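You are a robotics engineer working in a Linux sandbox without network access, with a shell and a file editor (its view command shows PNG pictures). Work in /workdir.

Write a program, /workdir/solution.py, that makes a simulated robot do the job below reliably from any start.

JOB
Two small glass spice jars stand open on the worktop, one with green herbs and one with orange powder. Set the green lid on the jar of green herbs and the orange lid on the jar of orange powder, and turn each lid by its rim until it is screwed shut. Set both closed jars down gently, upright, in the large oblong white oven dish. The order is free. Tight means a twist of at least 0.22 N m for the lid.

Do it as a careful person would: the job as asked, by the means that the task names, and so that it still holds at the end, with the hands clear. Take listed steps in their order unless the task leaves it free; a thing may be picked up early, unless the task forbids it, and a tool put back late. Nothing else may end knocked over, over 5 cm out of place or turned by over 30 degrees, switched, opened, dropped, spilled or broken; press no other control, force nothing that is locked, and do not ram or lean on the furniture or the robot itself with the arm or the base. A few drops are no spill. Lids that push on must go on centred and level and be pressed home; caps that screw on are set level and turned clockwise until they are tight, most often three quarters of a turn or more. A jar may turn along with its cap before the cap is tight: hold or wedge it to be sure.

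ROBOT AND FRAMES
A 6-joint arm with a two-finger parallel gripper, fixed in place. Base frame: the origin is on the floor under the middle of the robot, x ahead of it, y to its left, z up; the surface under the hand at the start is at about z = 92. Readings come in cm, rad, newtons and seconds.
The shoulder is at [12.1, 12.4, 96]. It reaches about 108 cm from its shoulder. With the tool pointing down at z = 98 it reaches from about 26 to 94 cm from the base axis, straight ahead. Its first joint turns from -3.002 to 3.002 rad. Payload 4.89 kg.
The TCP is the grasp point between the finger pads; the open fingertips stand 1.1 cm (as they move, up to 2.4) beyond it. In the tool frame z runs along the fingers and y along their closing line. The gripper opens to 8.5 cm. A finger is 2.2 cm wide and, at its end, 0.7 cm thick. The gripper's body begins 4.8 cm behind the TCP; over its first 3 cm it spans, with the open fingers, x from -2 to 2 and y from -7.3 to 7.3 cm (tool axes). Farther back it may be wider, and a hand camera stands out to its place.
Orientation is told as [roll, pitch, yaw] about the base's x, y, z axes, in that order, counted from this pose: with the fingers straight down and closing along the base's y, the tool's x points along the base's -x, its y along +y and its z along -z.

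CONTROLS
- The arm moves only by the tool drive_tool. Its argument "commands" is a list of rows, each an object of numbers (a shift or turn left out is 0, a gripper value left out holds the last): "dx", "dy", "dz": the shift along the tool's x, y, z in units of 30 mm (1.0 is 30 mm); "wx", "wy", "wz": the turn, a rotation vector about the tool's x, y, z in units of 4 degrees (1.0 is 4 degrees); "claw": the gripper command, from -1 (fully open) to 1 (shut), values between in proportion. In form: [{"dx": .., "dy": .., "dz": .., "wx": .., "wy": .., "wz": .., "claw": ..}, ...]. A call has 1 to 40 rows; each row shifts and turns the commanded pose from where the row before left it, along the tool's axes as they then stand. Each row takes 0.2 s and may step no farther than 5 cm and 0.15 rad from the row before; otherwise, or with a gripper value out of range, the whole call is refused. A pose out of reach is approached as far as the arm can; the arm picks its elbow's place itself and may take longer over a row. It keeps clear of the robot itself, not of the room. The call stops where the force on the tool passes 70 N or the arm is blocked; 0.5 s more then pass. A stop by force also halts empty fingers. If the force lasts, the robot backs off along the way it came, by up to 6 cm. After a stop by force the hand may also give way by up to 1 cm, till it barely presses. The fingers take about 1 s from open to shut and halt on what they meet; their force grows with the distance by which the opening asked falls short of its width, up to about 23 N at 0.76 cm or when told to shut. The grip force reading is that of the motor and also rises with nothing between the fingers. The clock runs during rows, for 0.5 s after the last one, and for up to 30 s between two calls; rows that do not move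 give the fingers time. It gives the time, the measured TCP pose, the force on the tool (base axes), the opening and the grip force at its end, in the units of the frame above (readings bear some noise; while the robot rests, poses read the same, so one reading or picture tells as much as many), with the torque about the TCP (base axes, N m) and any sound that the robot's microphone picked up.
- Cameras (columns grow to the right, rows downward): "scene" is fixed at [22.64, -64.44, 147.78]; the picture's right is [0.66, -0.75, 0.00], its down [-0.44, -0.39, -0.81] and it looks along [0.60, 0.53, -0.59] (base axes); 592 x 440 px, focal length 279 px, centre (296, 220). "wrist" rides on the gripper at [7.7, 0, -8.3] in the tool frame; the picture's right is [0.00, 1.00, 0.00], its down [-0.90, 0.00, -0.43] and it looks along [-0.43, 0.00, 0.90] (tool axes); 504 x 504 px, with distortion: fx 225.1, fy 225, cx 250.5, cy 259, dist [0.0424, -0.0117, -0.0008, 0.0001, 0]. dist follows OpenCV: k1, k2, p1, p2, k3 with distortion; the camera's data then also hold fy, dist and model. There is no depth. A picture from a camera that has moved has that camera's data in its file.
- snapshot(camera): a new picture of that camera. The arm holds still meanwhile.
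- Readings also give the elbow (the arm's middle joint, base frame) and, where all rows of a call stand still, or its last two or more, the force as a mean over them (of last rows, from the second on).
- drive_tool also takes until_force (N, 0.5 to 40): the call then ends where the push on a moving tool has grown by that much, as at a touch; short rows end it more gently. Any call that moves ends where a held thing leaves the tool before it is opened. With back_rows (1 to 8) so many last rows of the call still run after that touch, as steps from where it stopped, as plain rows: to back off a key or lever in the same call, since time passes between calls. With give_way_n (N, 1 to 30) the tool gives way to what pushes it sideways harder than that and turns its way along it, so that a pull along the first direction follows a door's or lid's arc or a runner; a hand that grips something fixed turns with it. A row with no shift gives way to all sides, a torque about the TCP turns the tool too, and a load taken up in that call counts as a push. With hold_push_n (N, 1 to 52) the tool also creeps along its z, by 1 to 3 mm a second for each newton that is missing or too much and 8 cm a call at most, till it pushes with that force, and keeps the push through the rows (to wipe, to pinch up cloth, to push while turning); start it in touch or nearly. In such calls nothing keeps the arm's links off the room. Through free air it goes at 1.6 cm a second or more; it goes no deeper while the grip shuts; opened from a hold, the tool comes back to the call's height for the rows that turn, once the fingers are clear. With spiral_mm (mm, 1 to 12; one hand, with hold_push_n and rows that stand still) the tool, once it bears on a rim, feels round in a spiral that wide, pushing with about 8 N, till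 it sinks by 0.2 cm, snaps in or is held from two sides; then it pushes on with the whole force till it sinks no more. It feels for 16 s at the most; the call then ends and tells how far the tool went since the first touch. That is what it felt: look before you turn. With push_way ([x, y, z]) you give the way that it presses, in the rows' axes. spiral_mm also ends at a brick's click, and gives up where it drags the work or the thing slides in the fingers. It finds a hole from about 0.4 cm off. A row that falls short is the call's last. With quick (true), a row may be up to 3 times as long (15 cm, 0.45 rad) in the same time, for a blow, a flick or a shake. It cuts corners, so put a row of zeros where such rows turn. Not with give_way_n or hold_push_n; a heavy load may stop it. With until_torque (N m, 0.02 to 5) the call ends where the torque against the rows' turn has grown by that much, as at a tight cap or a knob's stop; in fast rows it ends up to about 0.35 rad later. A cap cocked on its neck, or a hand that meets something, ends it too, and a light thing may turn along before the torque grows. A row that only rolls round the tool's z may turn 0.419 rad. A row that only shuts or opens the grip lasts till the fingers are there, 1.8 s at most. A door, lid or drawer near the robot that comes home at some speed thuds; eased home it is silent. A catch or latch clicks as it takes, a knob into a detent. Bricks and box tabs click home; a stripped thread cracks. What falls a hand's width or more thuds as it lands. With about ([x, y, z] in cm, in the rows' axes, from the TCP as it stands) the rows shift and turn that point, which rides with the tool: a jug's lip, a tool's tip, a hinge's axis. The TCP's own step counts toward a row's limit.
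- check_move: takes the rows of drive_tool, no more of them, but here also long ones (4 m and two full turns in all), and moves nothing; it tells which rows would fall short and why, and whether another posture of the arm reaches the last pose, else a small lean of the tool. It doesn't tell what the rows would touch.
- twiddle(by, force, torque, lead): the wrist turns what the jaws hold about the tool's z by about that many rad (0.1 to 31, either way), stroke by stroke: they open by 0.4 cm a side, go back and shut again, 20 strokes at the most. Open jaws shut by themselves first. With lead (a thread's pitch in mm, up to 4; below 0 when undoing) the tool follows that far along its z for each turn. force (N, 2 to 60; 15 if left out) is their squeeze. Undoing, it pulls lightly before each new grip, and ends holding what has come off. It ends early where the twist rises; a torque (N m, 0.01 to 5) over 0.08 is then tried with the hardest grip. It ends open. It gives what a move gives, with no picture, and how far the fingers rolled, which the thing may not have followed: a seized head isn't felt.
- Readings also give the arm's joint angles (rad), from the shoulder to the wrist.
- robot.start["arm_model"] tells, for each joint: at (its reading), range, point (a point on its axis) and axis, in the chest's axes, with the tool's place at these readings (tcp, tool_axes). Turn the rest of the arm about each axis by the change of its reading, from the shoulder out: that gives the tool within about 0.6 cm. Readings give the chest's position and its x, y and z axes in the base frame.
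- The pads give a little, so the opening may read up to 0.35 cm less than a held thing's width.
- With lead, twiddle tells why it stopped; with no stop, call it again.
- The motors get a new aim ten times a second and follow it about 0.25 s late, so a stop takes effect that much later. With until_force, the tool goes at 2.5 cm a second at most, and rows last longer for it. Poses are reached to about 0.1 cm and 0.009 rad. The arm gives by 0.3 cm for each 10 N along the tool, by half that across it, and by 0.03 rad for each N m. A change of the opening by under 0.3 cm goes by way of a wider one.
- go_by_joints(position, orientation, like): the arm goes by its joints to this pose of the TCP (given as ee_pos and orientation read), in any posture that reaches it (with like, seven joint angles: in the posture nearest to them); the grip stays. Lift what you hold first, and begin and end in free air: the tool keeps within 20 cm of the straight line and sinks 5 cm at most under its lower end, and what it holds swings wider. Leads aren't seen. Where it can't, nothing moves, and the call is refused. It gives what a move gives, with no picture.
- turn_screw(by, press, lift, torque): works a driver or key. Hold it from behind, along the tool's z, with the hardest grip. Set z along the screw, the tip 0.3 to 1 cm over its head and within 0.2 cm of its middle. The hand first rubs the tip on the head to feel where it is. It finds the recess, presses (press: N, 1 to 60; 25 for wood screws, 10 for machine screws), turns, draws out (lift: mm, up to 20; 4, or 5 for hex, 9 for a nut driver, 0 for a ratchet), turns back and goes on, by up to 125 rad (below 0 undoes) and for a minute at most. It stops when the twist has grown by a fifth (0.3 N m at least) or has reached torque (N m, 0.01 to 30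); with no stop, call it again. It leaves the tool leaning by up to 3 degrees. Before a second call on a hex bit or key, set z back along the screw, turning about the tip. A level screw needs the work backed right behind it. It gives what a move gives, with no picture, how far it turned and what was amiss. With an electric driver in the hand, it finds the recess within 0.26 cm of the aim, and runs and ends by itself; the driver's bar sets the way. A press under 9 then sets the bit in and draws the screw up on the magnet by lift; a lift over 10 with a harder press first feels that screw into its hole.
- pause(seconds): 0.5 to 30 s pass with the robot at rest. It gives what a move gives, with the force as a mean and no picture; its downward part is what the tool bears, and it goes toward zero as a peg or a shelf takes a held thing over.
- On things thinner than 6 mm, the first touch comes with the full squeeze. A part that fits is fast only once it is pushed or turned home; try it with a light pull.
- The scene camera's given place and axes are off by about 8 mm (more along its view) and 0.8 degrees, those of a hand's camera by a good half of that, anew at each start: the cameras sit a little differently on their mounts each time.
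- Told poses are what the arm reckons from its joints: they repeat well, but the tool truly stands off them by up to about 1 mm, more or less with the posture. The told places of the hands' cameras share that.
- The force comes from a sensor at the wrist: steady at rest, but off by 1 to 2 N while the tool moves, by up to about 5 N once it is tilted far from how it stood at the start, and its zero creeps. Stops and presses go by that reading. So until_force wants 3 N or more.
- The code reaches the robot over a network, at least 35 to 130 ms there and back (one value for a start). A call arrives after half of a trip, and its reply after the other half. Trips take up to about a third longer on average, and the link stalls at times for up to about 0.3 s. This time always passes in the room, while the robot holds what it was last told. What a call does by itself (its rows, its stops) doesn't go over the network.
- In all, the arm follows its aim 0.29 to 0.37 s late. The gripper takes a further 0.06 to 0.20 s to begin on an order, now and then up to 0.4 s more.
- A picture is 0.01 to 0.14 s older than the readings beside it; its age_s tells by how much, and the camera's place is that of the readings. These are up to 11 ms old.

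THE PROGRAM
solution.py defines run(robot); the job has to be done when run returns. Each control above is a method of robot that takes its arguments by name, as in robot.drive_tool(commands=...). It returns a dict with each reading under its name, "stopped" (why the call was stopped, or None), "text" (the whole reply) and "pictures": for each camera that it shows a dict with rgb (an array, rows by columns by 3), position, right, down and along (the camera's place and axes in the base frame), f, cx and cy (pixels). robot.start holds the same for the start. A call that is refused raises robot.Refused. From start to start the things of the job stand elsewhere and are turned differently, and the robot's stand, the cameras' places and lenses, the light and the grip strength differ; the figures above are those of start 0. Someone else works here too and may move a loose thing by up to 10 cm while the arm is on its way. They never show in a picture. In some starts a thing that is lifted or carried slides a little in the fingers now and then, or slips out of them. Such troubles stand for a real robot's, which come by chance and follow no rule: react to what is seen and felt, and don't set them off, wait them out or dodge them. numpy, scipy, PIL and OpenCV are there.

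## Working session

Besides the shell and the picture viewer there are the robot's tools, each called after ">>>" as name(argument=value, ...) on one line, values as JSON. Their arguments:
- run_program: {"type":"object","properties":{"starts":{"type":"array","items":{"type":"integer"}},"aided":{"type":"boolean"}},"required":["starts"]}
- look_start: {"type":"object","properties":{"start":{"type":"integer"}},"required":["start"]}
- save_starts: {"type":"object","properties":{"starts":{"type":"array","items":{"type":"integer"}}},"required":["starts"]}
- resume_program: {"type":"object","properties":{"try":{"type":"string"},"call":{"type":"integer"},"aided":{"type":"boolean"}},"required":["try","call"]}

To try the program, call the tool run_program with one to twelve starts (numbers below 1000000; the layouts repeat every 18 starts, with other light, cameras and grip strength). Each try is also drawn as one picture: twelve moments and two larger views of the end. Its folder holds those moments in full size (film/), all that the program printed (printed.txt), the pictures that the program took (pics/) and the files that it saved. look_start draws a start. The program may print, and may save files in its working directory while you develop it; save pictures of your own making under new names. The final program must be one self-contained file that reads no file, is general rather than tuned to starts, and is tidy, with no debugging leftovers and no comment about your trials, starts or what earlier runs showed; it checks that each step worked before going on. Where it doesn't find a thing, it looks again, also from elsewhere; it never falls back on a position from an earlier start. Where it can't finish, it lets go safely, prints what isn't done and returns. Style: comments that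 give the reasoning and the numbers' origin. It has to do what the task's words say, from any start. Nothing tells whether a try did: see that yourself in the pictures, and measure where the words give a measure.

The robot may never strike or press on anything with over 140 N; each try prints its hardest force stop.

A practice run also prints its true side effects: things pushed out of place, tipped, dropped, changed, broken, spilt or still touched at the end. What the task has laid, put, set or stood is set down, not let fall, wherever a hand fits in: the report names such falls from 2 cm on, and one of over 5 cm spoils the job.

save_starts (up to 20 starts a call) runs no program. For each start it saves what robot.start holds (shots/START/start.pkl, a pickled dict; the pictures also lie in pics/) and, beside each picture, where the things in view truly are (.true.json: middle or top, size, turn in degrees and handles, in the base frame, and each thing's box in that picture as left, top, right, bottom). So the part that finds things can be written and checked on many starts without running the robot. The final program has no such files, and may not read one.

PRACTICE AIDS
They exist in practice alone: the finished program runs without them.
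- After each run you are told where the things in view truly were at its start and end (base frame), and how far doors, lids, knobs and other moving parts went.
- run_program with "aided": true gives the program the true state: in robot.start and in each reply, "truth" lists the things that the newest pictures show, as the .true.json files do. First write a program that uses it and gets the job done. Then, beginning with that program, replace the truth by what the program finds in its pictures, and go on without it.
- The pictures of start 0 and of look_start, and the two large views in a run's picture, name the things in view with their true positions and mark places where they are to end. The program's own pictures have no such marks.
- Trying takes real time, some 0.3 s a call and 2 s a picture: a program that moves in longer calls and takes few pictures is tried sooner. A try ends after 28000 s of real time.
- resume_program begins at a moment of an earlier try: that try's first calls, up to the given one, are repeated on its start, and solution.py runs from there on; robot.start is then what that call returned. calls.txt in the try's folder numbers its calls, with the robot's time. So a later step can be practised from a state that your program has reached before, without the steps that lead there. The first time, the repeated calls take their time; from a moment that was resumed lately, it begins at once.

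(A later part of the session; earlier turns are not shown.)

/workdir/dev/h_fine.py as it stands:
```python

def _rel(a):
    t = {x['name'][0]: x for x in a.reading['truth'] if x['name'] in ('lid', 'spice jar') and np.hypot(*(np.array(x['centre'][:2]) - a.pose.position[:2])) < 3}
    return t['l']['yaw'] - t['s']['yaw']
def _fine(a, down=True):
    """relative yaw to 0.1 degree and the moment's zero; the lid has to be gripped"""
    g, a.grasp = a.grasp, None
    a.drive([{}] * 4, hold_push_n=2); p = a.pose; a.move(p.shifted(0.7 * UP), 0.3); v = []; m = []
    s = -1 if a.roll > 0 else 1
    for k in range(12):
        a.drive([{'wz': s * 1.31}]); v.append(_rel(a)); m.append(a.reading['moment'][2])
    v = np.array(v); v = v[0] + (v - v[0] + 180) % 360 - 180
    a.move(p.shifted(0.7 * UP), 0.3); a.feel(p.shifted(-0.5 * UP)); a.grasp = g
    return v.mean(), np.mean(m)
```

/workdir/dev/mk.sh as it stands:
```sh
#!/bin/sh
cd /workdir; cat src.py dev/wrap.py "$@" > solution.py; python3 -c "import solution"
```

```bash
cd /workdir && cp solution.py dev/final_v8.py && ls runs/088_start410 | head; wc -l runs/088_start410/calls.txt; sed -n 1,12p runs/088_start410/calls.txt | cut -c1-250; cat dev/wrap.py
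```

```text
calls.txt
film
film.png
pics
printed.txt
solution.py
1099 runs/088_start410/calls.txt
1 3.1 s drive_tool
2 4.2 s drive_tool
3 4.3 s snapshot
4 6.4 s drive_tool
5 6.4 s snapshot
6 8.6 s drive_tool
7 8.6 s snapshot
8 11.9 s drive_tool
9 12.0 s snapshot
10 14.5 s drive_tool
11 14.6 s snapshot
12 17.4 s drive_tool


# ======== development wrapper (not part of the program) ========
import builtins as _b, pickle as _pk, functools as _ft, traceback as _tb
np.set_printoptions(precision=2, suppress=True, linewidth=200)
_S = dict(depth=0, n=0, truth=[], calls=0)
def _log(*a):
    with open('log.txt', 'a') as f: _b.print(' ' * _S['depth'], *a, file=f)
def print(*a):
    _log('PRINT', *a); _b.print(*a)
def _fmt(x):
    if isinstance(x, np.ndarray) and x.ndim == 2: return f'a{len(x)}'
    if isinstance(x, Thing): return f"<{x.name} {x.centre} ax{x.axis}>"
    if isinstance(x, Pose): return f"P({x.position} y{x.yaw:.2f} l{x.lean:.2f})"
    if isinstance(x, Dish): return f"Dish({x.centre[:2]} {np.degrees(x.angle):.1f})"
    if isinstance(x, View): return f"V{getattr(x,'no','')}"
    if isinstance(x, (list, tuple)): return '[' + ','.join(_fmt(y) for y in x[:3]) + ']'
    if isinstance(x, np.ndarray) and x.size > 6: return f'arr{x.shape}'
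    if isinstance(x, float): return f'{x:.2f}'
    return str(x)
def _trace(f, method, pre=True):
    @_ft.wraps(f)
    def g(*a, **k):
        args = ' '.join(_fmt(x) for x in a[method:])
        if pre: _log('>', f.__name__, args)
        _S['depth'] += 1
        try: r = f(*a, **k)
        finally: _S['depth'] -= 1
        if not pre: _log('=', f.__name__, args, '->', _fmt(r))
        elif r is not None: _log('<', f.__name__, _fmt(r))
        return r
    return g
for _n in 'survey take_stock search find pick put fetch make_room roll_aside feel_for_top set_upright seat grip_lid run_down tighten brace cap carry_to_dish inspect locate'.split():
    setattr(Job, _n, _trace(getattr(Job, _n), 1))
Arm.weigh = _trace(Arm.weigh, 2, False); Arm.bears_jar = _trace(Arm.bears_jar, 2, False)
for _n in 'plan_grasp plan_put pinpoint'.split():
    setattr(Job, _n, _trace(getattr(Job, _n), 1, False))
fit_lid = _trace(fit_lid, 0, False); find_dish = _trace(find_dish, 0, False)
_snap = Job.snapshot
def _snapshot(self):
    v = _snap(self); v.no = _S['n']
    _pk.dump(dict(mount=self.mount, room=self.room, dish=self.dish and (self.dish.centre, self.dish.angle)), open('state.pkl', 'wb'))
    if self.dish and rim_contrast([v], self.dish)[1] > 20: _log('  rim', np.round(rim_contrast([v], self.dish), 2))
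    return v
Job.snapshot = _snapshot
class _Robot:
    def __init__(s, r): s.r = r; s.start = r.start; s.Refused = r.Refused; s.last = r.start
    def snapshot(s, **k):
        r = s.r.snapshot(**k); _S['n'] += 1; _S['calls'] += 1
        _pk.dump(dict(r, pose=(s.last['ee_pos'], s.last['orientation'])), open(f"snap_{_S['n']}.pkl", 'wb')); _log(f"#{_S['calls']} snap", _S['n']); return r
    def drive_tool(s, commands, **k):
        commands, k = _hook(s, commands, k)
        l = s.last = s.r.drive_tool(commands=commands, **k); _S['calls'] += 1
        if 'hook_after' in globals(): l = s.last = hook_after(s, l)
        ex = [x[:90] for x in l['text'].split('\n') if x.startswith(('heard', 'out of'))]
        tr = [(t['name'][0], *t['centre'], t.get('yaw'), t.get('tilt')) for t in l.get('truth', []) if t['name'] in ('lid', 'spice jar') and np.hypot(*(np.array(t['centre'][:2]) - l['ee_pos'][:2])) < 3]
        _log(f"#{_S['calls']}", len(commands), *(f'{a[:7]}={b:.2f}' for a, b in k.items() if not isinstance(b, list)), 't', l['time'], *l['ee_pos'], 'o', *l['orientation'], 'F', *l['ft_force'], 'M', *l['moment'], 'op', l['opening'], l['finger_force'], 'j6', l['joint angles'][-1], (l['stopped'] or '').replace('stopped in row ', 'STOP').replace('the ', '')[:22], *ex, *(' '.join(map(str, t)) for t in tr))
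        return l
def _hook(s, commands, k): return commands, k
_run = run
def run(robot):
    try: _run(_Robot(robot))
    except Exception:
        _log(_tb.format_exc()); raise
# lid angle bookkeeping (aided only)
def _ang(job, jar):
    t = {x['name'][0]: x for x in job.arm.reading.get('truth', []) if x['name'] in ('lid', 'spice jar') and np.hypot(*(np.array(x['centre'][:2]) - job.arm.pose.position[:2])) < 3}
    return t['l']['yaw'] - t['s']['yaw'] if len(t) == 2 else None
_rl, _tg = Job.cap, Job.tighten
def _release(self, jar):
    r = _rl(self, jar); jar._ref = _ang(self, jar); return r
def _tighten(self, jar, *a):
    r = _tg(self, jar, *a); x = _ang(self, jar)
    if x is not None and getattr(jar, '_ref', None) is not None: print(f"[{jar.contents[0]} {(jar._ref - x) % 360:.0f} {jar.tight} G{self.arm.reading['finger_force']:.0f}]")
    return r
Job.cap, Job.tighten = _release, _tighten

# the job's state is saved whenever the hand is freed, for offline study and for resuming
_fh = Job.free_hand
def _free_hand(self):
    d = {k: v for k, v in self.__dict__.items() if k not in ('robot', 'arm') and not callable(v)}
    def plain(t): return {k: v for k, v in t.__dict__.items() if k != 'lid'}
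    d['jars'] = [(plain(j), plain(j.lid)) for j in self.jars]; d['dish'] = self.dish and (self.dish.centre, self.dish.angle)
    d['grasp'] = self.arm.grasp and (self.arm.grasp.thing.name, self.arm.grasp.offset, self.arm.grasp.tilt)
    d['reading'] = {k: v for k, v in self.arm.reading.items() if k != 'pictures'}
    _pk.dump(d, open(f"job_{_S['calls']}.pkl", 'wb')); _log('STATE', _S['calls'])
    return _fh(self)
Job.free_hand = _free_hand
def _restore(robot, d):
    job = Job(robot)
    for k in ('mount', 'camera_offset', 'clutter', 'room', 'blocked'): setattr(job, k, d[k])
    job.dish = Dish(*d['dish'])
    for j, (a, b) in zip(job.jars, d['jars']): j.__dict__.update(a); j.lid.__dict__.update(b)
    if d['grasp']:
        t = next(t for j in job.jars for t in (j, j.lid) if t.name == d['grasp'][0]); job.arm.grasp = Grasp(t, *d['grasp'][1:])
    return job
```

View /workdir/runs/088_start410/film.png

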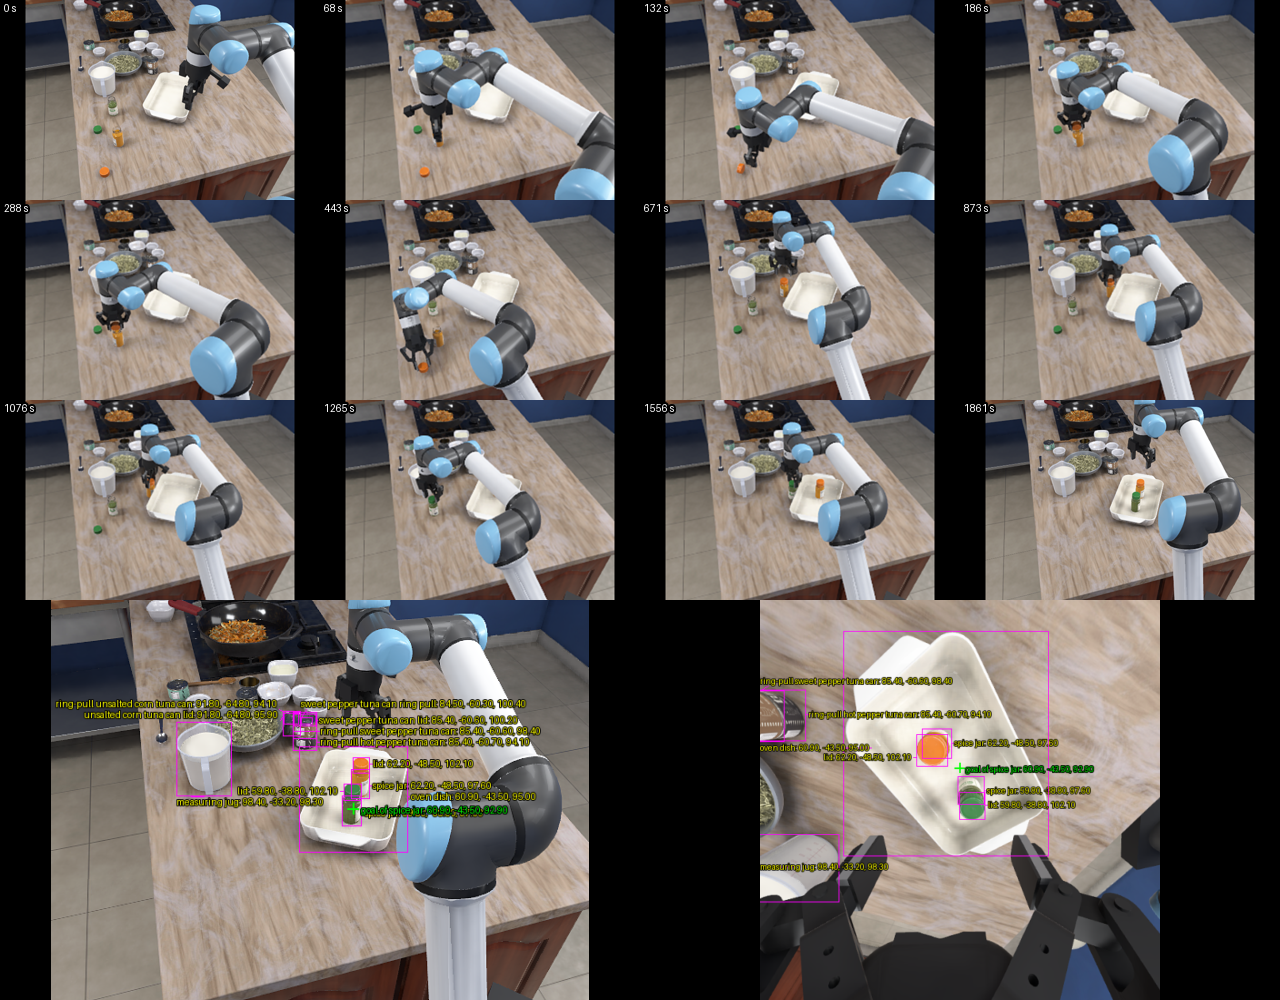

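View /workdir/runs/088_start415/film.png

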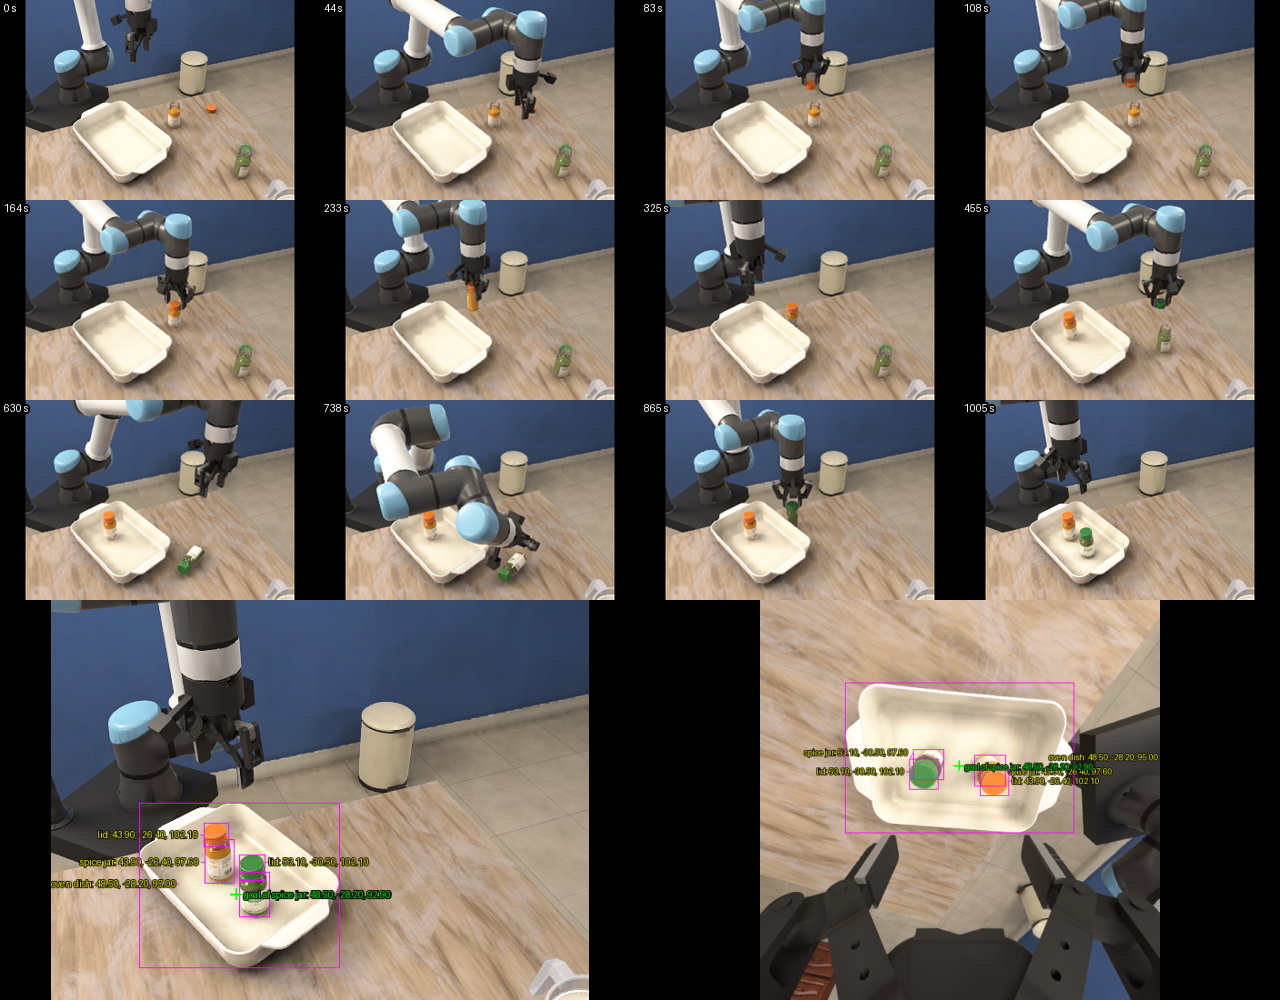

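```bash
cd /workdir && cat dev/exp.py; ls -t dev | head -30; for f in $(ls -t dev/e*.py | head -3); do echo "== $f"; cat $f; done | cut -c1-220 | head -120
```

```text
"""python3 dev/exp.py job.pkl file-with-def-exp(job) -> solution.py running only that experiment"""
import sys, base64, zlib, subprocess
blob = base64.b64encode(zlib.compress(open(sys.argv[1], 'rb').read())).decode()
open('dev/h_res.py', 'w').write(f'''
def _run(robot):
    import base64, zlib
    job = _restore(robot, _pk.loads(zlib.decompress(base64.b64decode("{blob}"))))
    Job.tighten = _tg
    exp(job, job.arm, *job.jars)
''')
subprocess.run(['sh', 'dev/mk.sh', 'dev/h_fine.py', 'dev/h_res.py'] + sys.argv[2:])
final_v8.py
h_res.py
wrap.py
src_v8.py
sweep_roll.py
src_v7.py
e9.py
e8.py
e7.py
e6.py
e5.py
sstat.py
e4.py
src_v6.py
h_dish.py
cross.py
src_v5.py
h_move.py
moved2.py
seat3.py
seat2.py
e3.py
src_v4.py
stick2.py
e3h.py
stick.py
o.png
src_v3.py
strokes.py
e2.py
== dev/e9.py

def exp(job, a, O, G):
    job.free_hand()
    job.carry_to_dish(O, lambda: job.brace_spots(O))
    inward = -np.sign(job.dish.local(O.centre)[1]) * heading(job.dish.angle + np.pi / 2)
    job.nudge(O, 3 * inward)
    V = [(0.5, 6, 10), (0.75, 6, 10), (0.95, 6, 10), (1.18, 6, 10)]
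    R = {v: [] for v in V}
    rng = np.random.default_rng(2)
    for k in range(5):
        for i in rng.permutation(len(V)):
            v = V[i]; c = O.centre; O.shoved = 0
            ok = job.stroke(O, inward, *v, PROOF)
            R[v].append((ok, bool(a.reading['stopped']), job.sunk(O), (O.centre - c) @ inward, a.twist, a.reading['ft_force'][2]))
    for v in V: print(v, np.mean(R[v], 0).round(2), [int(r[0]) for r in R[v]], [round(r[4], 2) for r in R[v]])
    job.stroke(O, inward, 1.3, 23, 2)
    job.free_hand()
== dev/e8.py

def exp(job, a, O, G):
    job.free_hand()
    job.carry_to_dish(O, lambda: job.brace_spots(O))
    inward = -np.sign(job.dish.local(O.centre)[1]) * heading(job.dish.angle + np.pi / 2)
    job.nudge(O, 3 * inward)
    def stroke(share, deg, n, creep):
        job.grip_lid(O, yaw_for_roll(O.centre, -1.8)); push = share * a.squeeze
        dx, dy, _ = (a.pose.axes.T @ (SHOVE * inward) / 3 / 4).tolist()
        a.drive([{'dx': dx, 'dy': dy}] * 4, hold_push_n=push)
        left = np.clip(a.twist, 0, 0.08); p = a.pose; rows = []
        for k in range(n):
            dx, dy, _ = (replace(p, yaw=p.yaw - np.radians(deg * k)).axes.T @ (creep * inward) / 3).tolist()
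            rows.append({'wz': deg / 4, 'dx': dx, 'dy': dy})
        took = a.drive(rows, hold_push_n=push, until_torque=float(PROOF - left))
        O.centre = at_height(a.pose.position, O.centre[2])
        return took and job.sunk(O) < 1.0
    V = [(1.35, 6, 10, 0), (1.15, 6, 10, 0), (1.15, 6, 10, 0.025), (1.25, 6, 10, 0.025)]
    R = {v: [] for v in V}
    rng = np.random.default_rng(2)
    for k in range(7):
        for i in rng.permutation(len(V)):
            v = V[i]; c = O.centre
            ok = stroke(*v)
            R[v].append((ok, bool(a.reading['stopped']), job.sunk(O), (O.centre - c) @ inward, a.twist))
    for v in V: print(v, np.mean(R[v], 0).round(2), [int(r[0]) for r in R[v]])
    job.free_hand()
== dev/e7.py

def exp(job, a, O, G):
    job.free_hand()
    for deg in (0, -45, -65):
        lean = np.radians(deg); yaw = bearing(O.centre) + 0.2
        a.open(2 * LID_RADIUS + SPARE); job.find(O, yaw)
        drop = (TIP - PINCH) * np.cos(lean) + PAD_HALF * abs(np.sin(lean))
        pinch = at_height(O.centre, TABLE + CLOSED - LID_HEIGHT / 2 + 0.3 + drop)
        pose = Pose(pinch, yaw, lean); pose = pose.shifted(-PINCH * pose.axes[:, 2])
        print(deg, 'reach', pose.reachable(), 'gap', round(job.gap(pose, job.obstacles([O]), 6.3), 1))
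        job.travel(pose.shifted(4 * UP)); a.approach(pose)
        a.drive([{}] * 4); f0 = np.array(a.reading['ft_force']); m0 = np.array(a.reading['moment'])
        a.grip(LID_RADIUS); g = a.squeeze; z0 = a.pose.position[2]
        way = (a.pose.axes.T @ -UP).tolist(); out = []
        for share in (1.0, 1.3, 1.5, 1.7, 1.9, 2.1):
            a.drive([{}] * 5, hold_push_n=float(share * g), push_way=way)
            F = np.array(a.reading['ft_force']) - f0
            out.append((share, round(F[2] / g, 2), round(np.hypot(*F[:2]), 1), round(z0 - a.pose.position[2], 2), a.opening))
            if z0 - a.pose.position[2] > 0.9: break
        print(deg, 'G', g, 'f0', f0, 'm0', m0, out)
        a.drive([{}] * 5, hold_push_n=2, push_way=way)
        a.open(2 * LID_RADIUS + SPARE); a.move(a.pose.shifted(5 * UP), 1.0)
    job.free_hand()
```

```bash
cd /workdir && ls runs/087_start306/*.pkl | grep job; cut -c1-170 runs/087_start306/log.txt | awk '/^ *#6[0-9] /,/^ *#135 /' | head -110
```

```text
runs/087_start306/job_112.pkl
runs/087_start306/job_22.pkl
runs/087_start306/job_236.pkl
runs/087_start306/job_275.pkl
runs/087_start306/job_364.pkl
runs/087_start306/job_603.pkl
runs/087_start306/job_642.pkl
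runs/087_start306/job_651.pkl
     #60 2 t 99.4 74.85 -2.25 104.0 o 0.004 -0.002 2.376 F 0.3 0.1 -2.5 M -0.04 0.04 0.0 op 3.9 21.0 j6 -2.604 
     #61 4 t 100.9 74.85 -2.25 103.99 o 0.004 -0.002 2.376 F 0.1 -0.1 -2.1 M 0.0 0.03 0.01 op 3.9 21.0 j6 -2.604 
    = weigh 1 -> 2.20
   = bears_jar -0.08 True -> True
  #62 20 until_f=4.00 t 103.0 74.84 -2.27 103.39 o -0.005 0.0 2.375 F 0.0 -0.2 -0.9 M 0.01 0.02 0.01 op 3.9 21.0 j6 -2.606 STOP7: force on tool c
  #63 17 until_f=4.00 t 104.3 74.88 -2.24 103.38 o 0.002 -0.002 2.375 F 0.0 -0.7 -0.2 M 0.11 -0.03 0.0 op 3.9 21.3 j6 -2.604 STOP3: force on tool c
  #64 1 t 105.7 74.88 -2.24 103.38 o 0.002 -0.002 2.375 F -0.2 -0.8 -0.2 M 0.1 -0.03 0.0 op 5.5 0.1 j6 -2.604 
 > run_down <jar of orange powder [74.86 -2.29 97.2 ] ax[0. 0. 1.]>
  > grip_lid <jar of orange powder [74.86 -2.29 97.2 ] ax[0. 0. 1.]> 2.37
   #65 1 t 106.6 74.77 -2.29 103.46 o 0.002 -0.002 2.375 F -0.2 -0.3 0.0 M 0.03 -0.02 -0.01 op 5.5 0.0 j6 -2.604 
   #66 1 t 108.5 74.78 -2.28 103.46 o 0.002 -0.002 2.375 F -0.2 -0.1 0.0 M 0.02 -0.04 0.0 op 3.9 20.5 j6 -2.604 
  #67 4 hold_pu=20.00 t 110.0 74.84 -2.23 103.44 o 0.0 0.005 2.377 F -0.6 0.0 19.5 M 0.18 0.09 0.0 op 3.9 20.4 j6 -2.604 
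  #68 22 hold_pu=20.00 until_t=0.12 t 116.2 74.86 -2.35 103.09 o 0.009 0.001 -2.026 F 0.4 -0.6 0.6 M 0.09 0.02 0.0 op 3.9 21.1 j6 1.796 STOP19: torque grew by
 > tighten <jar of orange powder [74.86 -2.35 97.2 ] ax[0. 0. 1.]> [[1.10,23,2],[1.25,23,2],[1.30,23,2]] [1.35,6,10]
  #69 4 hold_pu=23.21 t 117.7 74.88 -2.36 103.06 o 0.012 0.002 -2.026 F -2.1 0.2 23.2 M 0.12 0.13 0.01 op 3.9 20.8 j6 1.796 
  #70 2 hold_pu=23.21 t 118.8 75.0 -2.39 102.71 o 0.007 0.011 -2.821 F 1.3 -1.3 16.3 M 0.16 -0.07 0.1 op 3.9 20.7 j6 2.59 
  > grip_lid <jar of orange powder [75.   -2.39 97.2 ] ax[0. 0. 1.]> 1.57
   #71 1 t 120.8 75.01 -2.39 102.72 o 0.005 0.01 -2.821 F 0.5 -1.2 -0.5 M 0.17 0.08 0.0 op 3.9 8.4 j6 2.592 
   #72 4 hold_pu=18.76 t 122.3 75.07 -2.4 101.86 o 0.003 0.007 -2.82 F -1.2 -0.2 8.6 M 0.07 -0.08 0.01 op 3.87 8.2 j6 2.592 
   #73 4 hold_pu=2.00 t 123.8 75.07 -2.4 101.87 o 0.004 0.005 -2.82 F -0.9 -0.8 2.2 M 0.12 -0.14 0.02 op 3.87 7.4 j6 2.592 
   #74 1 t 125.1 75.06 -2.39 101.77 o 0.004 0.005 -2.82 F 0.2 -0.4 0.3 M 0.03 0.05 0.01 op 5.5 0.1 j6 2.592 
   #75 37 t 133.2 75.05 -2.4 103.25 o 0.0 0.0 1.567 F 0.0 -1.5 -0.2 M 0.21 0.0 0.02 op 5.5 0.1 j6 -1.798 
   #76 1 t 135.1 75.06 -2.4 103.25 o 0.0 0.0 1.565 F 0.0 -1.0 -0.5 M 0.12 -0.02 -0.02 op 3.87 20.6 j6 -1.796 
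  #77 4 hold_pu=25.75 t 136.6 75.09 -2.41 103.2 o -0.01 0.002 1.565 F 0.3 1.4 24.3 M 0.04 0.02 -0.02 op 3.87 20.6 j6 -1.796 
  #78 2 hold_pu=25.75 t 138.0 75.08 -2.4 102.7 o -0.003 -0.002 0.768 F -1.5 -0.6 18.5 M 0.13 -0.06 0.12 op 3.84 20.3 j6 -0.997 
  > grip_lid <jar of orange powder [75.08 -2.4  97.2 ] ax[0. 0. 1.]> 1.57
   #79 1 t 139.9 75.06 -2.4 102.7 o -0.005 -0.002 0.766 F -0.5 -0.8 2.0 M 0.1 -0.1 0.02 op 3.84 8.3 j6 -0.995 
   #80 4 hold_pu=18.62 t 141.4 75.11 -2.38 102.03 o -0.005 -0.005 0.766 F -1.2 -0.4 10.2 M 0.08 0.03 0.04 op 3.84 8.7 j6 -0.997 
   #81 4 hold_pu=2.00 t 142.9 75.12 -2.37 102.02 o -0.005 -0.003 0.766 F -0.5 0.0 2.3 M 0.07 -0.01 0.0 op 3.84 8.7 j6 -0.995 
   #82 1 t 144.2 75.13 -2.38 101.93 o -0.004 0.005 0.766 F -0.9 -0.8 -0.4 M 0.09 -0.12 0.0 op 5.47 0.1 j6 -0.993 
   #83 7 t 146.4 75.11 -2.43 103.2 o 0.002 -0.003 1.567 F -0.5 -0.2 -0.4 M 0.02 -0.05 -0.01 op 5.47 0.1 j6 -1.798 
   #84 1 t 148.3 75.11 -2.43 103.19 o 0.002 -0.003 1.566 F -0.9 -0.3 -0.4 M 0.02 -0.11 -0.01 op 3.87 19.9 j6 -1.798 
  #85 4 hold_pu=25.87 t 149.8 75.1 -2.42 103.15 o -0.007 -0.001 1.567 F -3.5 0.5 24.9 M 0.04 -0.06 0.02 op 3.87 20.7 j6 -1.798 
  #86 2 hold_pu=25.87 t 150.9 75.12 -2.45 102.67 o 0.0 -0.005 0.772 F -1.3 -0.7 17.2 M 0.09 -0.05 0.09 op 3.9 20.8 j6 -1.004 
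  > grip_lid <jar of orange powder [75.12 -2.45 97.2 ] ax[0. 0. 1.]> 1.57
   #87 1 t 152.9 75.09 -2.44 102.68 o -0.002 -0.007 0.77 F -0.2 -0.3 -0.3 M 0.03 -0.04 -0.01 op 3.9 8.6 j6 -1.002 
   #88 4 hold_pu=19.04 t 154.4 75.13 -2.45 101.85 o -0.004 -0.009 0.77 F -0.8 -0.4 9.3 M 0.14 0.09 0.03 op 3.87 8.2 j6 -1.002 
   #89 4 hold_pu=2.00 t 155.9 75.15 -2.44 101.86 o -0.002 -0.007 0.77 F -0.7 -0.2 3.0 M 0.08 -0.03 0.02 op 3.87 8.3 j6 -1.002 
   #90 1 t 157.2 75.14 -2.42 101.76 o 0.007 -0.009 0.77 F -0.2 -0.8 -0.7 M 0.1 -0.02 0.0 op 5.5 0.1 j6 -1.004 
   #91 7 t 159.3 75.15 -2.45 103.09 o -0.002 0.004 1.566 F 0.2 -1.0 -0.4 M 0.12 0.04 -0.02 op 5.5 0.1 j6 -1.794 
   #92 1 t 161.2 75.17 -2.44 103.17 o -0.002 0.003 1.564 F -0.6 -0.8 -0.4 M 0.13 -0.06 -0.01 op 3.87 20.1 j6 -1.794 
  #93 4 hold_pu=28.14 t 162.7 75.13 -2.47 102.73 o -0.007 0.005 1.564 F -2.3 -0.3 19.8 M 0.12 0.07 -0.02 op 3.87 20.8 j6 -1.792 
  #94 2 hold_pu=28.14 t 163.9 75.13 -2.49 102.27 o -0.009 0.004 0.77 F -1.2 -1.3 18.5 M 0.09 0.15 0.12 op 3.87 19.2 j6 -0.997 
  > grip_lid <jar of orange powder [75.13 -2.49 97.2 ] ax[0. 0. 1.]> 1.57
   #95 4 hold_pu=2.00 t 165.4 75.14 -2.51 102.28 o -0.005 0.005 0.766 F -0.2 0.3 1.8 M -0.04 -0.08 0.01 op 3.87 18.8 j6 -0.995 
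   #96 1 t 166.7 75.14 -2.5 102.18 o -0.005 0.005 0.764 F -0.3 -0.2 0.5 M 0.01 -0.04 0.0 op 5.57 0.1 j6 -0.995 
   #97 7 t 168.8 75.18 -2.44 103.14 o 0.0 0.003 1.571 F -0.5 -0.6 -0.6 M 0.08 -0.07 0.01 op 5.57 0.0 j6 -1.799 
   #98 1 t 170.8 75.19 -2.45 103.19 o 0.0 0.003 1.571 F -0.2 -1.0 -1.2 M 0.12 -0.02 0.02 op 3.84 20.8 j6 -1.801 
  #99 4 hold_pu=30.16 t 172.3 75.14 -2.46 102.91 o -0.007 0.005 1.573 F -2.6 -0.7 23.9 M 0.14 0.04 0.05 op 3.84 20.8 j6 -1.801 
  #100 2 hold_pu=30.16 t 173.5 75.23 -2.47 102.27 o -0.007 -0.001 0.771 F -1.2 -1.3 19.1 M 0.13 0.0 0.14 op 3.87 20.2 j6 -1.002 
  > grip_lid <jar of orange powder [75.23 -2.47 97.2 ] ax[0. 0. 1.]> 1.57
   #101 4 hold_pu=2.00 t 175.0 75.25 -2.47 102.28 o -0.004 0.0 0.768 F 0.3 -1.1 2.5 M 0.01 -0.13 0.0 op 3.87 19.7 j6 -0.997 
   #102 1 t 176.3 75.09 -2.46 102.19 o -0.002 0.0 0.768 F -0.1 -0.2 -0.4 M 0.01 -0.02 0.01 op 5.47 0.0 j6 -0.997 
   #103 7 t 178.4 75.26 -2.47 103.17 o 0.003 -0.002 1.574 F -0.8 -0.6 -0.7 M 0.07 -0.11 -0.02 op 5.47 0.2 j6 -1.805 
   #104 1 t 180.3 75.28 -2.46 103.17 o 0.003 -0.004 1.574 F -0.1 -0.1 -0.5 M 0.08 -0.09 0.0 op 3.9 19.7 j6 -1.805 
  #105 4 hold_pu=26.60 t 181.8 75.23 -2.46 103.1 o -0.002 0.0 1.574 F -3.8 1.4 24.4 M 0.03 0.1 0.01 op 3.9 21.3 j6 -1.805 
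  #106 10 hold_pu=26.60 until_t=0.24 t 185.8 75.34 -2.48 101.67 o -0.002 -0.01 0.529 F -1.8 0.4 26.3 M 0.04 0.1 0.14 op 3.84 19.6 j6 -0.761 
  > grip_lid <jar of orange powder [75.34 -2.48 97.2 ] ax[0. 0. 1.]> 1.57
   #107 4 hold_pu=2.00 t 187.3 75.37 -2.48 101.68 o 0.0 -0.005 0.524 F 0.0 -0.3 2.5 M 0.07 -0.09 0.01 op 3.84 19.2 j6 -0.754 
   #108 1 t 188.6 75.25 -2.46 101.48 o 0.0 0.004 0.524 F 0.7 -0.6 0.1 M 0.08 0.09 0.0 op 5.47 0.1 j6 -0.752 
   #109 9 t 191.1 75.39 -2.49 103.19 o -0.002 -0.004 1.572 F 0.4 -0.5 -0.5 M 0.07 0.05 -0.02 op 5.47 0.0 j6 -1.805 
   #110 1 t 193.0 75.4 -2.49 103.18 o -0.003 -0.004 1.572 F 0.1 -0.3 -0.2 M 0.03 0.0 0.0 op 3.87 20.5 j6 -1.805 
  #111 4 hold_pu=27.68 t 194.5 75.36 -2.49 102.68 o -0.009 -0.003 1.571 F -1.2 -0.1 18.1 M 0.03 0.0 -0.01 op 3.87 20.7 j6 -1.803 
  #112 10 hold_pu=27.68 until_t=0.26 t 198.9 75.46 -2.5 101.75 o -0.003 -0.014 0.531 F -0.6 0.1 26.2 M 0.26 0.01 0.21 op 3.84 20.4 j6 -0.763 
 STATE 112
 #113 4 hold_pu=2.00 t 200.4 75.41 -2.48 101.75 o -0.002 -0.009 0.52 F 0.7 -0.8 3.7 M 0.06 -0.19 0.0 op 3.84 19.9 j6 -0.752 
 #114 1 t 201.7 75.42 -2.52 101.61 o 0.007 -0.007 0.52 F 0.4 -1.0 -0.3 M 0.13 0.05 0.0 op 5.5 0.0 j6 -0.754 
 #115 1 t 202.8 75.42 -2.52 101.61 o 0.007 -0.007 0.52 F 0.3 -0.8 0.0 M 0.1 0.06 0.0 op 6.72 0.0 j6 -0.754 
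 #116 2 t 203.9 75.37 -2.51 107.19 o -0.002 -0.009 0.52 F -0.9 -1.3 -0.4 M 0.17 -0.14 0.01 op 6.72 0.0 j6 -0.752 
 > brace <jar of orange powder [75.46 -2.5  97.2 ] ax[0. 0. 1.]>
  > carry_to_dish <jar of orange powder [75.46 -2.5  97.2 ] ax[0. 0. 1.]> <function Job.brace.<locals>.<lambda> at 0x7f63cd283c40>
   > pick <jar of orange powder [75.46 -2.5  97.2 ] ax[0. 0. 1.]>
    = plan_grasp <jar of orange powder [75.46 -2.5  97.2 ] ax[0. 0. 1.]> -> P([75.46 -2.5  99.1 ] y0.57 l0.00)
    > find <jar of orange powder [75.46 -2.5  97.2 ] ax[0. 0. 1.]> 0.57
     #117 2 t 205.4 81.59 1.48 107.1 o -0.004 0.009 0.576 F 0.0 -0.7 0.0 M 0.07 -0.01 0.0 op 6.72 0.1 j6 -0.731 
     #118 snap 14
      = fit_lid [V14] orange lid [ 75.37  -2.5  101.5 ] [0. 0. 1.] a2 -> [[ 75.25  -2.46 101.5 ],[0. 0. 1.],0.27]
     = pinpoint V14 <jar of orange powder [75.46 -2.5  97.2 ] ax[0. 0. 1.]> -> [[ 75.25  -2.46 101.5 ],True]
    = plan_grasp <jar of orange powder [75.25 -2.46 97.2 ] ax[0. 0. 1.]> -> P([75.25 -2.46 99.1 ] y0.57 l0.00)
    #119 2 t 206.8 75.3 -2.45 107.12 o -0.002 -0.005 0.574 F 0.2 -0.6 -0.4 M 0.08 0.03 0.0 op 6.72 0.1 j6 -0.805 
    #120 3 until_f=6.00 t 208.1 75.31 -2.43 105.88 o 0.007 0.0 0.566 F -0.3 -0.9 -0.1 M 0.11 -0.05 0.01 op 6.72 0.1 j6 -0.798 
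    #121 snap 15
     = fit_lid [V15] orange lid [ 74.08  -3.11 101.5 ] [0. 0. 1.] a2 -> [[ 75.05  -2.57 101.5 ],[0. 0. 1.],0.89]
    = pinpoint V15 <jar of orange powder [75.25 -2.46 97.2 ] ax[0. 0. 1.]> -> [[ 75.05  -2.57 101.5 ],True]
    #122 14 until_f=6.00 t 211.9 75.29 -2.43 99.11 o -0.002 0.0 0.574 F -0.6 -1.0 -0.2 M 0.12 -0.09 0.0 op 6.72 0.1 j6 -0.805 
     #123 1 t 212.8 75.18 -2.5 99.74 o -0.002 0.0 0.574 F -0.3 -0.2 -0.2 M 0.01 -0.04 0.02 op 6.72 0.1 j6 -0.806 
     #124 3 t 214.1 75.3 -2.46 99.08 o -0.002 0.0 0.565 F 0.2 -0.9 0.0 M 0.11 0.03 -0.01 op 6.72 0.0 j6 -0.796 
     #125 4 t 215.6 75.29 -2.46 99.1 o -0.002 0.0 0.565 F 0.2 -0.9 0.0 M 0.12 0.02 0.0 op 6.72 0.0 j6 -0.796 
     #126 1 t 216.6 75.28 -2.44 99.7 o -0.002 0.0 0.574 F -0.4 -0.4 -0.3 M 0.02 -0.05 0.0 op 6.72 0.1 j6 -0.805 
     #127 3 t 217.9 75.28 -2.46 99.13 o 0.007 0.0 0.574 F 0.6 -0.5 0.3 M 0.05 0.07 -0.01 op 6.72 0.0 j6 -0.806 
     #128 4 t 219.4 75.28 -2.46 99.15 o 0.007 0.0 0.574 F -0.1 -1.2 0.5 M 0.16 -0.03 0.01 op 6.72 0.1 j6 -0.806 
     #129 1 t 220.3 75.2 -2.38 99.68 o -0.002 0.0 0.565 F -0.3 -0.7 -0.2 M 0.08 -0.05 -0.01 op 6.72 0.1 j6 -0.796 
     #130 2 t 221.4 75.27 -2.47 99.1 o -0.002 0.0 0.574 F -0.6 -0.5 -0.2 M 0.06 -0.09 -0.01 op 6.72 0.0 j6 -0.805 
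     #131 4 t 222.9 75.27 -2.47 99.12 o -0.002 0.0 0.574 F -1.0 -0.4 -0.4 M 0.04 -0.15 0.0 op 6.72 0.1 j6 -0.805 
    = weigh  -> 0.01
    #132 1 t 225.0 75.28 -2.48 99.13 o -0.002 0.0 0.574 F -0.9 -0.2 0.0 M 0.02 -0.13 0.0 op 4.29 20.8 j6 -0.805 
      #133 3 t 226.3 75.28 -2.48 101.7 o -0.002 0.0 0.574 F 0.0 -0.7 -2.2 M 0.08 0.0 -0.01 op 4.29 20.9 j6 -0.805 
      #134 3 t 227.7 75.22 -2.48 101.06 o -0.002 0.0 0.574 F -0.5 -0.6 -1.5 M 0.07 -0.07 0.02 op 4.29 20.7 j6 -0.805 
      #135 4 t 229.2 75.23 -2.48 101.05 o -0.002 0.0 0.574 F -0.9 -0.4 -1.5 M 0.04 -0.13 0.01 op 4.29 20.7 j6 -0.805 
```

```bash
cd /workdir && cat dev/h_fine.py dev/mk.sh; for f in dev/e4.py dev/e5.py dev/e6.py dev/strokes.py; do echo "== $f"; cat $f; done | cut -c1-220 | head -110; cut -c1-150 runs/087_start306/log.txt | grep -A1 "hold_pu=2[0-9]" | grep "hold_pu=2[0-9]" | sed -n 18,50p
```

```text
def _rel(a):
    t = {x['name'][0]: x for x in a.reading['truth'] if x['name'] in ('lid', 'spice jar') and np.hypot(*(np.array(x['centre'][:2]) - a.pose.position[:2])) < 3}
    return t['l']['yaw'] - t['s']['yaw']
def _fine(a, down=True):
    """relative yaw to 0.1 degree and the moment's zero; the lid has to be gripped"""
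    g, a.grasp = a.grasp, None
    a.drive([{}] * 4, hold_push_n=2); p = a.pose; a.move(p.shifted(0.7 * UP), 0.3); v = []; m = []
    s = -1 if a.roll > 0 else 1
    for k in range(12):
        a.drive([{'wz': s * 1.31}]); v.append(_rel(a)); m.append(a.reading['moment'][2])
    v = np.array(v); v = v[0] + (v - v[0] + 180) % 360 - 180
    a.move(p.shifted(0.7 * UP), 0.3); a.feel(p.shifted(-0.5 * UP)); a.grasp = g
    return v.mean(), np.mean(m)
#!/bin/sh
cd /workdir; cat src.py dev/wrap.py "$@" > solution.py; python3 -c "import solution"
== dev/e4.py

def exp(job, a, O, G):
    def meas(tag, P, shove=np.zeros(3), n=8):
        job.grip_lid(O, yaw_for_roll(O.centre, -1.8))
        a.drive([{}] * 4, hold_push_n=P); out = []
        for k in range(n):
            dx, dy, _ = (a.pose.axes.T @ shove / 3 / 2).tolist()
            a.drive([{'wz': 1.0, 'dx': dx, 'dy': dy}] * 2, hold_push_n=P)
            F = a.reading['ft_force']; out.append((a.twist, F[2], np.hypot(*F[:2])))
        O.centre = at_height(a.pose.position, O.centre[2]); o = np.array(out)
        t = [t['tilt'] for t in a.reading['truth'] if t['name'] == 'spice jar' and np.hypot(*(np.array(t['centre'][:2]) - a.pose.position[:2])) < 3]
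        print(tag, P, 'Mz', o[:, 0].round(2), 'mean', o[2:].mean(0).round(3), 'ratio', (o[2:, 0].mean() / o[2:, 1].mean()).round(4), 'sunk', round(job.sunk(O), 2), t, job.dish.local(O.centre))
    O.centre = at_height(a.pose.position, O.centre[2])
    job.nudge(O, 1.5 * np.sign(job.dish.local(O.centre)[1]) * heading(job.dish.angle + np.pi / 2))
    meas('table', 20); meas('table', 24)
    job.free_hand(); job.search_dish(); job.carry_to_dish(O, job.dish_spots)
    meas('floor', 20); meas('floor', 24)
    for tag, uv in (('wall', (0, 1)), ('corner', (1, 0))):
        w = job.dish.world(uv, 0) - job.dish.world((0, 0), 0)
        job.grip_lid(O, yaw_for_roll(O.centre, -1.8)); p = a.pose
        a.move(p.shifted(0.2 * UP), 0.3); print(a.feel(p.shifted(0.2 * UP + 10 * w * (1 if tag == 'wall' else 2)))); a.feel(a.pose.shifted(-1 * UP))
        O.centre = at_height(a.pose.position, O.centre[2])
        if tag == 'corner': w = unit(w + job.dish.world((0, 1), 0) - job.dish.world((0, 0), 0))
        meas(tag, 24, 0.04 * w); meas(tag, 24, 0.08 * w)
    job.free_hand()
== dev/e5.py

def exp(job, a, O, G):
    job.free_hand()
    job.carry_to_dish(O, lambda: job.brace_spots(O))
    inward = -np.sign(job.dish.local(O.centre)[1]) * heading(job.dish.angle + np.pi / 2)
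    job.nudge(O, 3 * inward)
    V = [(1.35, 6, 10), (1.25, 6, 5), (1.35, 6, 4), (1.3, 8.5, 4), (1.25, 12, 4), (1.35, 12, 3)]
    R = {v: [] for v in V}
    for k in range(7):
        for v in V:
            O.shoved = 0; c = O.centre
            ok = job.stroke(O, inward, *v, PROOF)
            R[v].append((ok, bool(a.reading['stopped']), job.sunk(O), np.linalg.norm(O.centre - c), a.twist))
    for v in V: print(v, np.mean(R[v], 0).round(2), [int(r[0]) for r in R[v]])
    job.free_hand()
== dev/e6.py

def exp(job, a, O, G):
    job.free_hand()
    # unbraced, on the worktop: the torque that can be held is 0.0068 * (push + 1.3)
    job.grip_lid(O, yaw_for_roll(O.centre, -1.8))
    for share in (0.9, 1.1, 1.3):
        R = []
        for k in range(8):
            ok = job.stroke(O, np.zeros(3), share, 8.5, 4, PROOF)
            R.append((ok, bool(a.reading['stopped']), job.sunk(O), a.twist, a.reading['ft_force'][2]))
        print('free', share, np.mean(R, 0).round(2), [int(r[0]) for r in R])
    job.free_hand()
    job.carry_to_dish(O, lambda: job.brace_spots(O))
    inward = -np.sign(job.dish.local(O.centre)[1]) * heading(job.dish.angle + np.pi / 2)
    job.nudge(O, 3 * inward)
    V = [(1.3, 8.5, 4), (1.35, 6, 10), (1.3, 8.5, 6), (0.8, 8.5, 4)]
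    R = {v: [] for v in V}
    rng = np.random.default_rng(1)
    for k in range(9):
        for i in rng.permutation(len(V)):
            v = V[i]
            O.shoved = 0; c = O.centre
            ok = job.stroke(O, inward, *v, PROOF)
            R[v].append((ok, bool(a.reading['stopped']), job.sunk(O), np.linalg.norm(O.centre - c), a.twist))
    for v in V: print(v, np.mean(R[v], 0).round(2), [int(r[0]) for r in R[v]])
    job.free_hand()
== dev/strokes.py
import re,sys
ref=float(sys.argv[2]) if len(sys.argv)>2 else 120
on=False
for l in open(sys.argv[1]):
    if 'PRINT' in l or '> brace' in l or '> grip_lid' in l: print(l.strip()[:40])
    m=re.search(r'#(\d+) (\d+) hold_pu=(\S+) (until_t=\S+ )?t \S+ (\S+) (\S+) (\S+) o .* F (\S+) (\S+) (\S+) M (\S+) (\S+) (\S+) op .* s (\S+) (\S+) \S+ (\S+) (\d+) l \S+ \S+ \S+ (\S+)',l)
    if m and float(m[3])>10 and m[2]!='4':
        print(f"  #{m[1]} n{m[2]} P{m[3]} z{m[7]} F {m[8]} {m[9]} {m[10]} Mz {m[13]} jar {m[14]} {m[15]} ang {(ref-float(m[18])+float(m[16]))%360:.0f}", 'STOP' if 'STOP' in l else '')
   #159 2 hold_pu=29.40 t 270.5 71.08 -32.76 101.88 o -0.003 -0.002 0.375 F 1.0 0.3 18.7 M 0.14 0.06 0.12 op 3.87 19.9 j6 -1.026 
   #164 4 hold_pu=28.89 t 278.0 71.18 -32.85 103.01 o -0.014 -0.002 1.151 F 3.8 1.4 24.1 M 0.27 -0.02 -0.04 op 3.87 21.0 j6 -1.803 
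   #165 8 hold_pu=28.89 t 280.3 71.24 -32.78 101.76 o 0.003 -0.019 -0.517 F 5.6 2.0 21.1 M 0.18 -0.13 0.17 op 3.87 20.0 j6 -0.136 
   #170 4 hold_pu=29.87 t 290.7 71.22 -33.11 102.49 o -0.007 -0.002 1.147 F 5.2 -1.3 20.1 M 0.06 -0.26 0.0 op 3.9 20.7 j6 -1.803 
   #171 2 hold_pu=29.87 t 291.8 71.08 -33.07 102.06 o -0.002 0.002 0.353 F 0.5 0.2 22.9 M 0.13 -0.05 0.15 op 3.84 20.9 j6 -1.007 
   #176 4 hold_pu=24.38 t 299.8 71.12 -33.06 103.09 o -0.012 -0.007 1.147 F 3.4 2.4 21.4 M 0.25 -0.01 0.03 op 3.87 20.8 j6 -1.803 
   #177 10 hold_pu=24.38 until_t=0.22 t 301.1 71.21 -33.12 102.99 o -0.011 -0.012 0.96 F -1.1 0.9 2.3 M 0.12 0.03 0.0 op 3.87 21.0 j6 -1.62 STOP3: tor
   #178 4 hold_pu=27.30 t 302.6 71.2 -33.2 102.88 o -0.014 -0.014 0.961 F -2.0 4.4 24.7 M 0.36 0.04 0.04 op 3.87 20.7 j6 -1.621 
   #179 2 hold_pu=27.30 t 303.8 71.3 -33.21 102.62 o -0.007 -0.028 0.166 F 3.4 3.0 22.4 M 0.29 -0.15 0.14 op 3.87 21.3 j6 -0.826 
   #186 4 hold_pu=29.54 t 316.0 71.36 -33.27 103.02 o -0.014 -0.007 1.145 F 4.4 1.0 24.9 M 0.09 -0.23 -0.03 op 3.87 20.8 j6 -1.803 
   #187 2 hold_pu=29.54 t 317.2 71.21 -33.26 102.35 o -0.003 -0.004 0.353 F 1.2 1.8 19.9 M 0.25 -0.11 0.16 op 3.84 20.6 j6 -1.007 
   #194 4 hold_pu=28.49 t 328.4 71.27 -33.42 102.88 o -0.018 -0.005 1.15 F 4.3 -0.3 21.7 M 0.15 -0.19 0.02 op 3.9 20.6 j6 -1.81 
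   #195 8 hold_pu=28.49 t 330.7 71.34 -33.32 101.69 o 0.005 -0.019 -0.517 F 6.3 3.0 23.8 M -0.07 -0.16 0.12 op 3.84 20.5 j6 -0.141 
   #206 4 hold_pu=27.30 t 350.3 71.24 -33.66 103.11 o -0.016 -0.005 1.139 F 5.7 0.4 24.8 M 0.15 -0.1 0.01 op 3.9 20.5 j6 -1.803 
   #207 2 hold_pu=27.30 t 351.5 71.11 -33.64 102.44 o 0.002 -0.008 0.338 F 1.3 1.0 18.0 M 0.1 0.02 0.12 op 3.84 18.6 j6 -1.004 
   #214 4 hold_pu=28.70 t 363.5 71.24 -33.77 102.94 o -0.012 -0.007 1.136 F 5.4 0.0 24.8 M 0.17 -0.21 0.04 op 3.87 20.9 j6 -1.799 
   #215 2 hold_pu=28.70 t 364.7 71.15 -33.78 102.56 o -0.004 -0.007 0.342 F 0.2 1.4 22.4 M 0.16 -0.1 0.11 op 3.87 20.5 j6 -1.005 
    #217 4 hold_pu=20.16 t 368.2 71.19 -33.77 101.79 o 0.0 -0.002 0.333 F -0.5 0.5 10.1 M 0.11 -0.01 0.04 op 3.84 8.9 j6 -0.995 
   #222 4 hold_pu=27.68 t 376.5 71.16 -33.97 102.69 o -0.014 -0.004 1.143 F 4.1 -0.7 18.5 M 0.14 -0.16 0.01 op 3.9 20.7 j6 -1.808 
   #223 8 hold_pu=27.68 t 378.8 71.26 -33.82 101.7 o 0.004 -0.017 -0.522 F 6.7 1.5 25.2 M 0.12 -0.21 0.23 op 3.84 19.6 j6 -0.141 
   #228 4 hold_pu=29.87 t 389.2 71.19 -34.15 102.53 o -0.017 0.006 1.14 F 6.2 -2.2 20.5 M 0.07 -0.26 0.02 op 3.9 19.6 j6 -1.805 
   #229 2 hold_pu=29.87 t 390.4 71.02 -34.15 101.84 o -0.003 0.005 0.34 F -0.5 -0.4 18.4 M 0.15 0.02 0.12 op 3.87 19.4 j6 -1.007 
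  #321 4 hold_pu=20.00 t 540.6 81.29 -13.93 103.47 o -0.004 0.003 2.236 F 0.7 0.0 19.4 M 0.12 0.13 0.0 op 3.87 20.9 j6 -2.595 
  #322 22 hold_pu=20.00 until_t=0.12 t 547.4 81.28 -14.06 103.15 o 0.0 0.004 -2.374 F 0.3 -1.4 1.4 M -0.05 0.0 -0.02 op 3.87 21.0 j6 2.012 STOP21: tor
  #323 4 hold_pu=23.10 t 548.9 81.26 -14.05 103.13 o 0.004 0.009 -2.373 F -1.1 -1.3 22.3 M 0.17 0.13 0.02 op 3.87 20.3 j6 2.011 
  #324 2 hold_pu=23.10 t 550.1 81.36 -13.99 102.94 o -0.003 0.014 3.117 F 0.2 -0.5 19.9 M 0.19 -0.08 0.14 op 3.84 20.8 j6 2.805 
  #329 4 hold_pu=26.00 t 564.3 81.37 -14.03 103.06 o -0.012 0.002 1.44 F 2.8 -1.3 24.5 M 0.12 -0.08 0.0 op 3.87 20.7 j6 -1.801 
  #330 2 hold_pu=26.00 t 565.4 81.26 -14.04 102.69 o 0.0 0.0 0.646 F -1.1 -1.1 20.9 M 0.28 -0.04 0.15 op 3.87 20.4 j6 -1.005 
  #337 4 hold_pu=27.30 t 577.0 81.24 -14.05 103.0 o -0.009 0.004 1.448 F 0.6 -1.9 23.9 M 0.16 0.05 0.0 op 3.87 20.3 j6 -1.808 
  #338 2 hold_pu=27.30 t 578.2 81.18 -14.1 102.22 o -0.007 -0.003 0.645 F 2.2 -1.5 17.5 M -0.03 0.06 0.09 op 3.87 20.1 j6 -1.007 
  #343 4 hold_pu=28.98 t 586.0 81.2 -14.14 102.83 o -0.004 -0.002 1.438 F -0.4 -1.2 21.3 M 0.19 0.04 -0.02 op 3.87 20.3 j6 -1.801 
  #344 2 hold_pu=28.98 t 587.2 81.23 -14.1 102.38 o -0.005 -0.003 0.644 F 0.0 -0.6 21.1 M 0.22 -0.05 0.15 op 3.84 20.7 j6 -1.005 
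  #357 4 hold_pu=27.95 t 608.0 81.22 -14.03 102.89 o -0.007 -0.002 1.438 F -1.7 -1.1 23.2 M 0.24 0.18 0.0 op 3.9 21.2 j6 -1.798 
```

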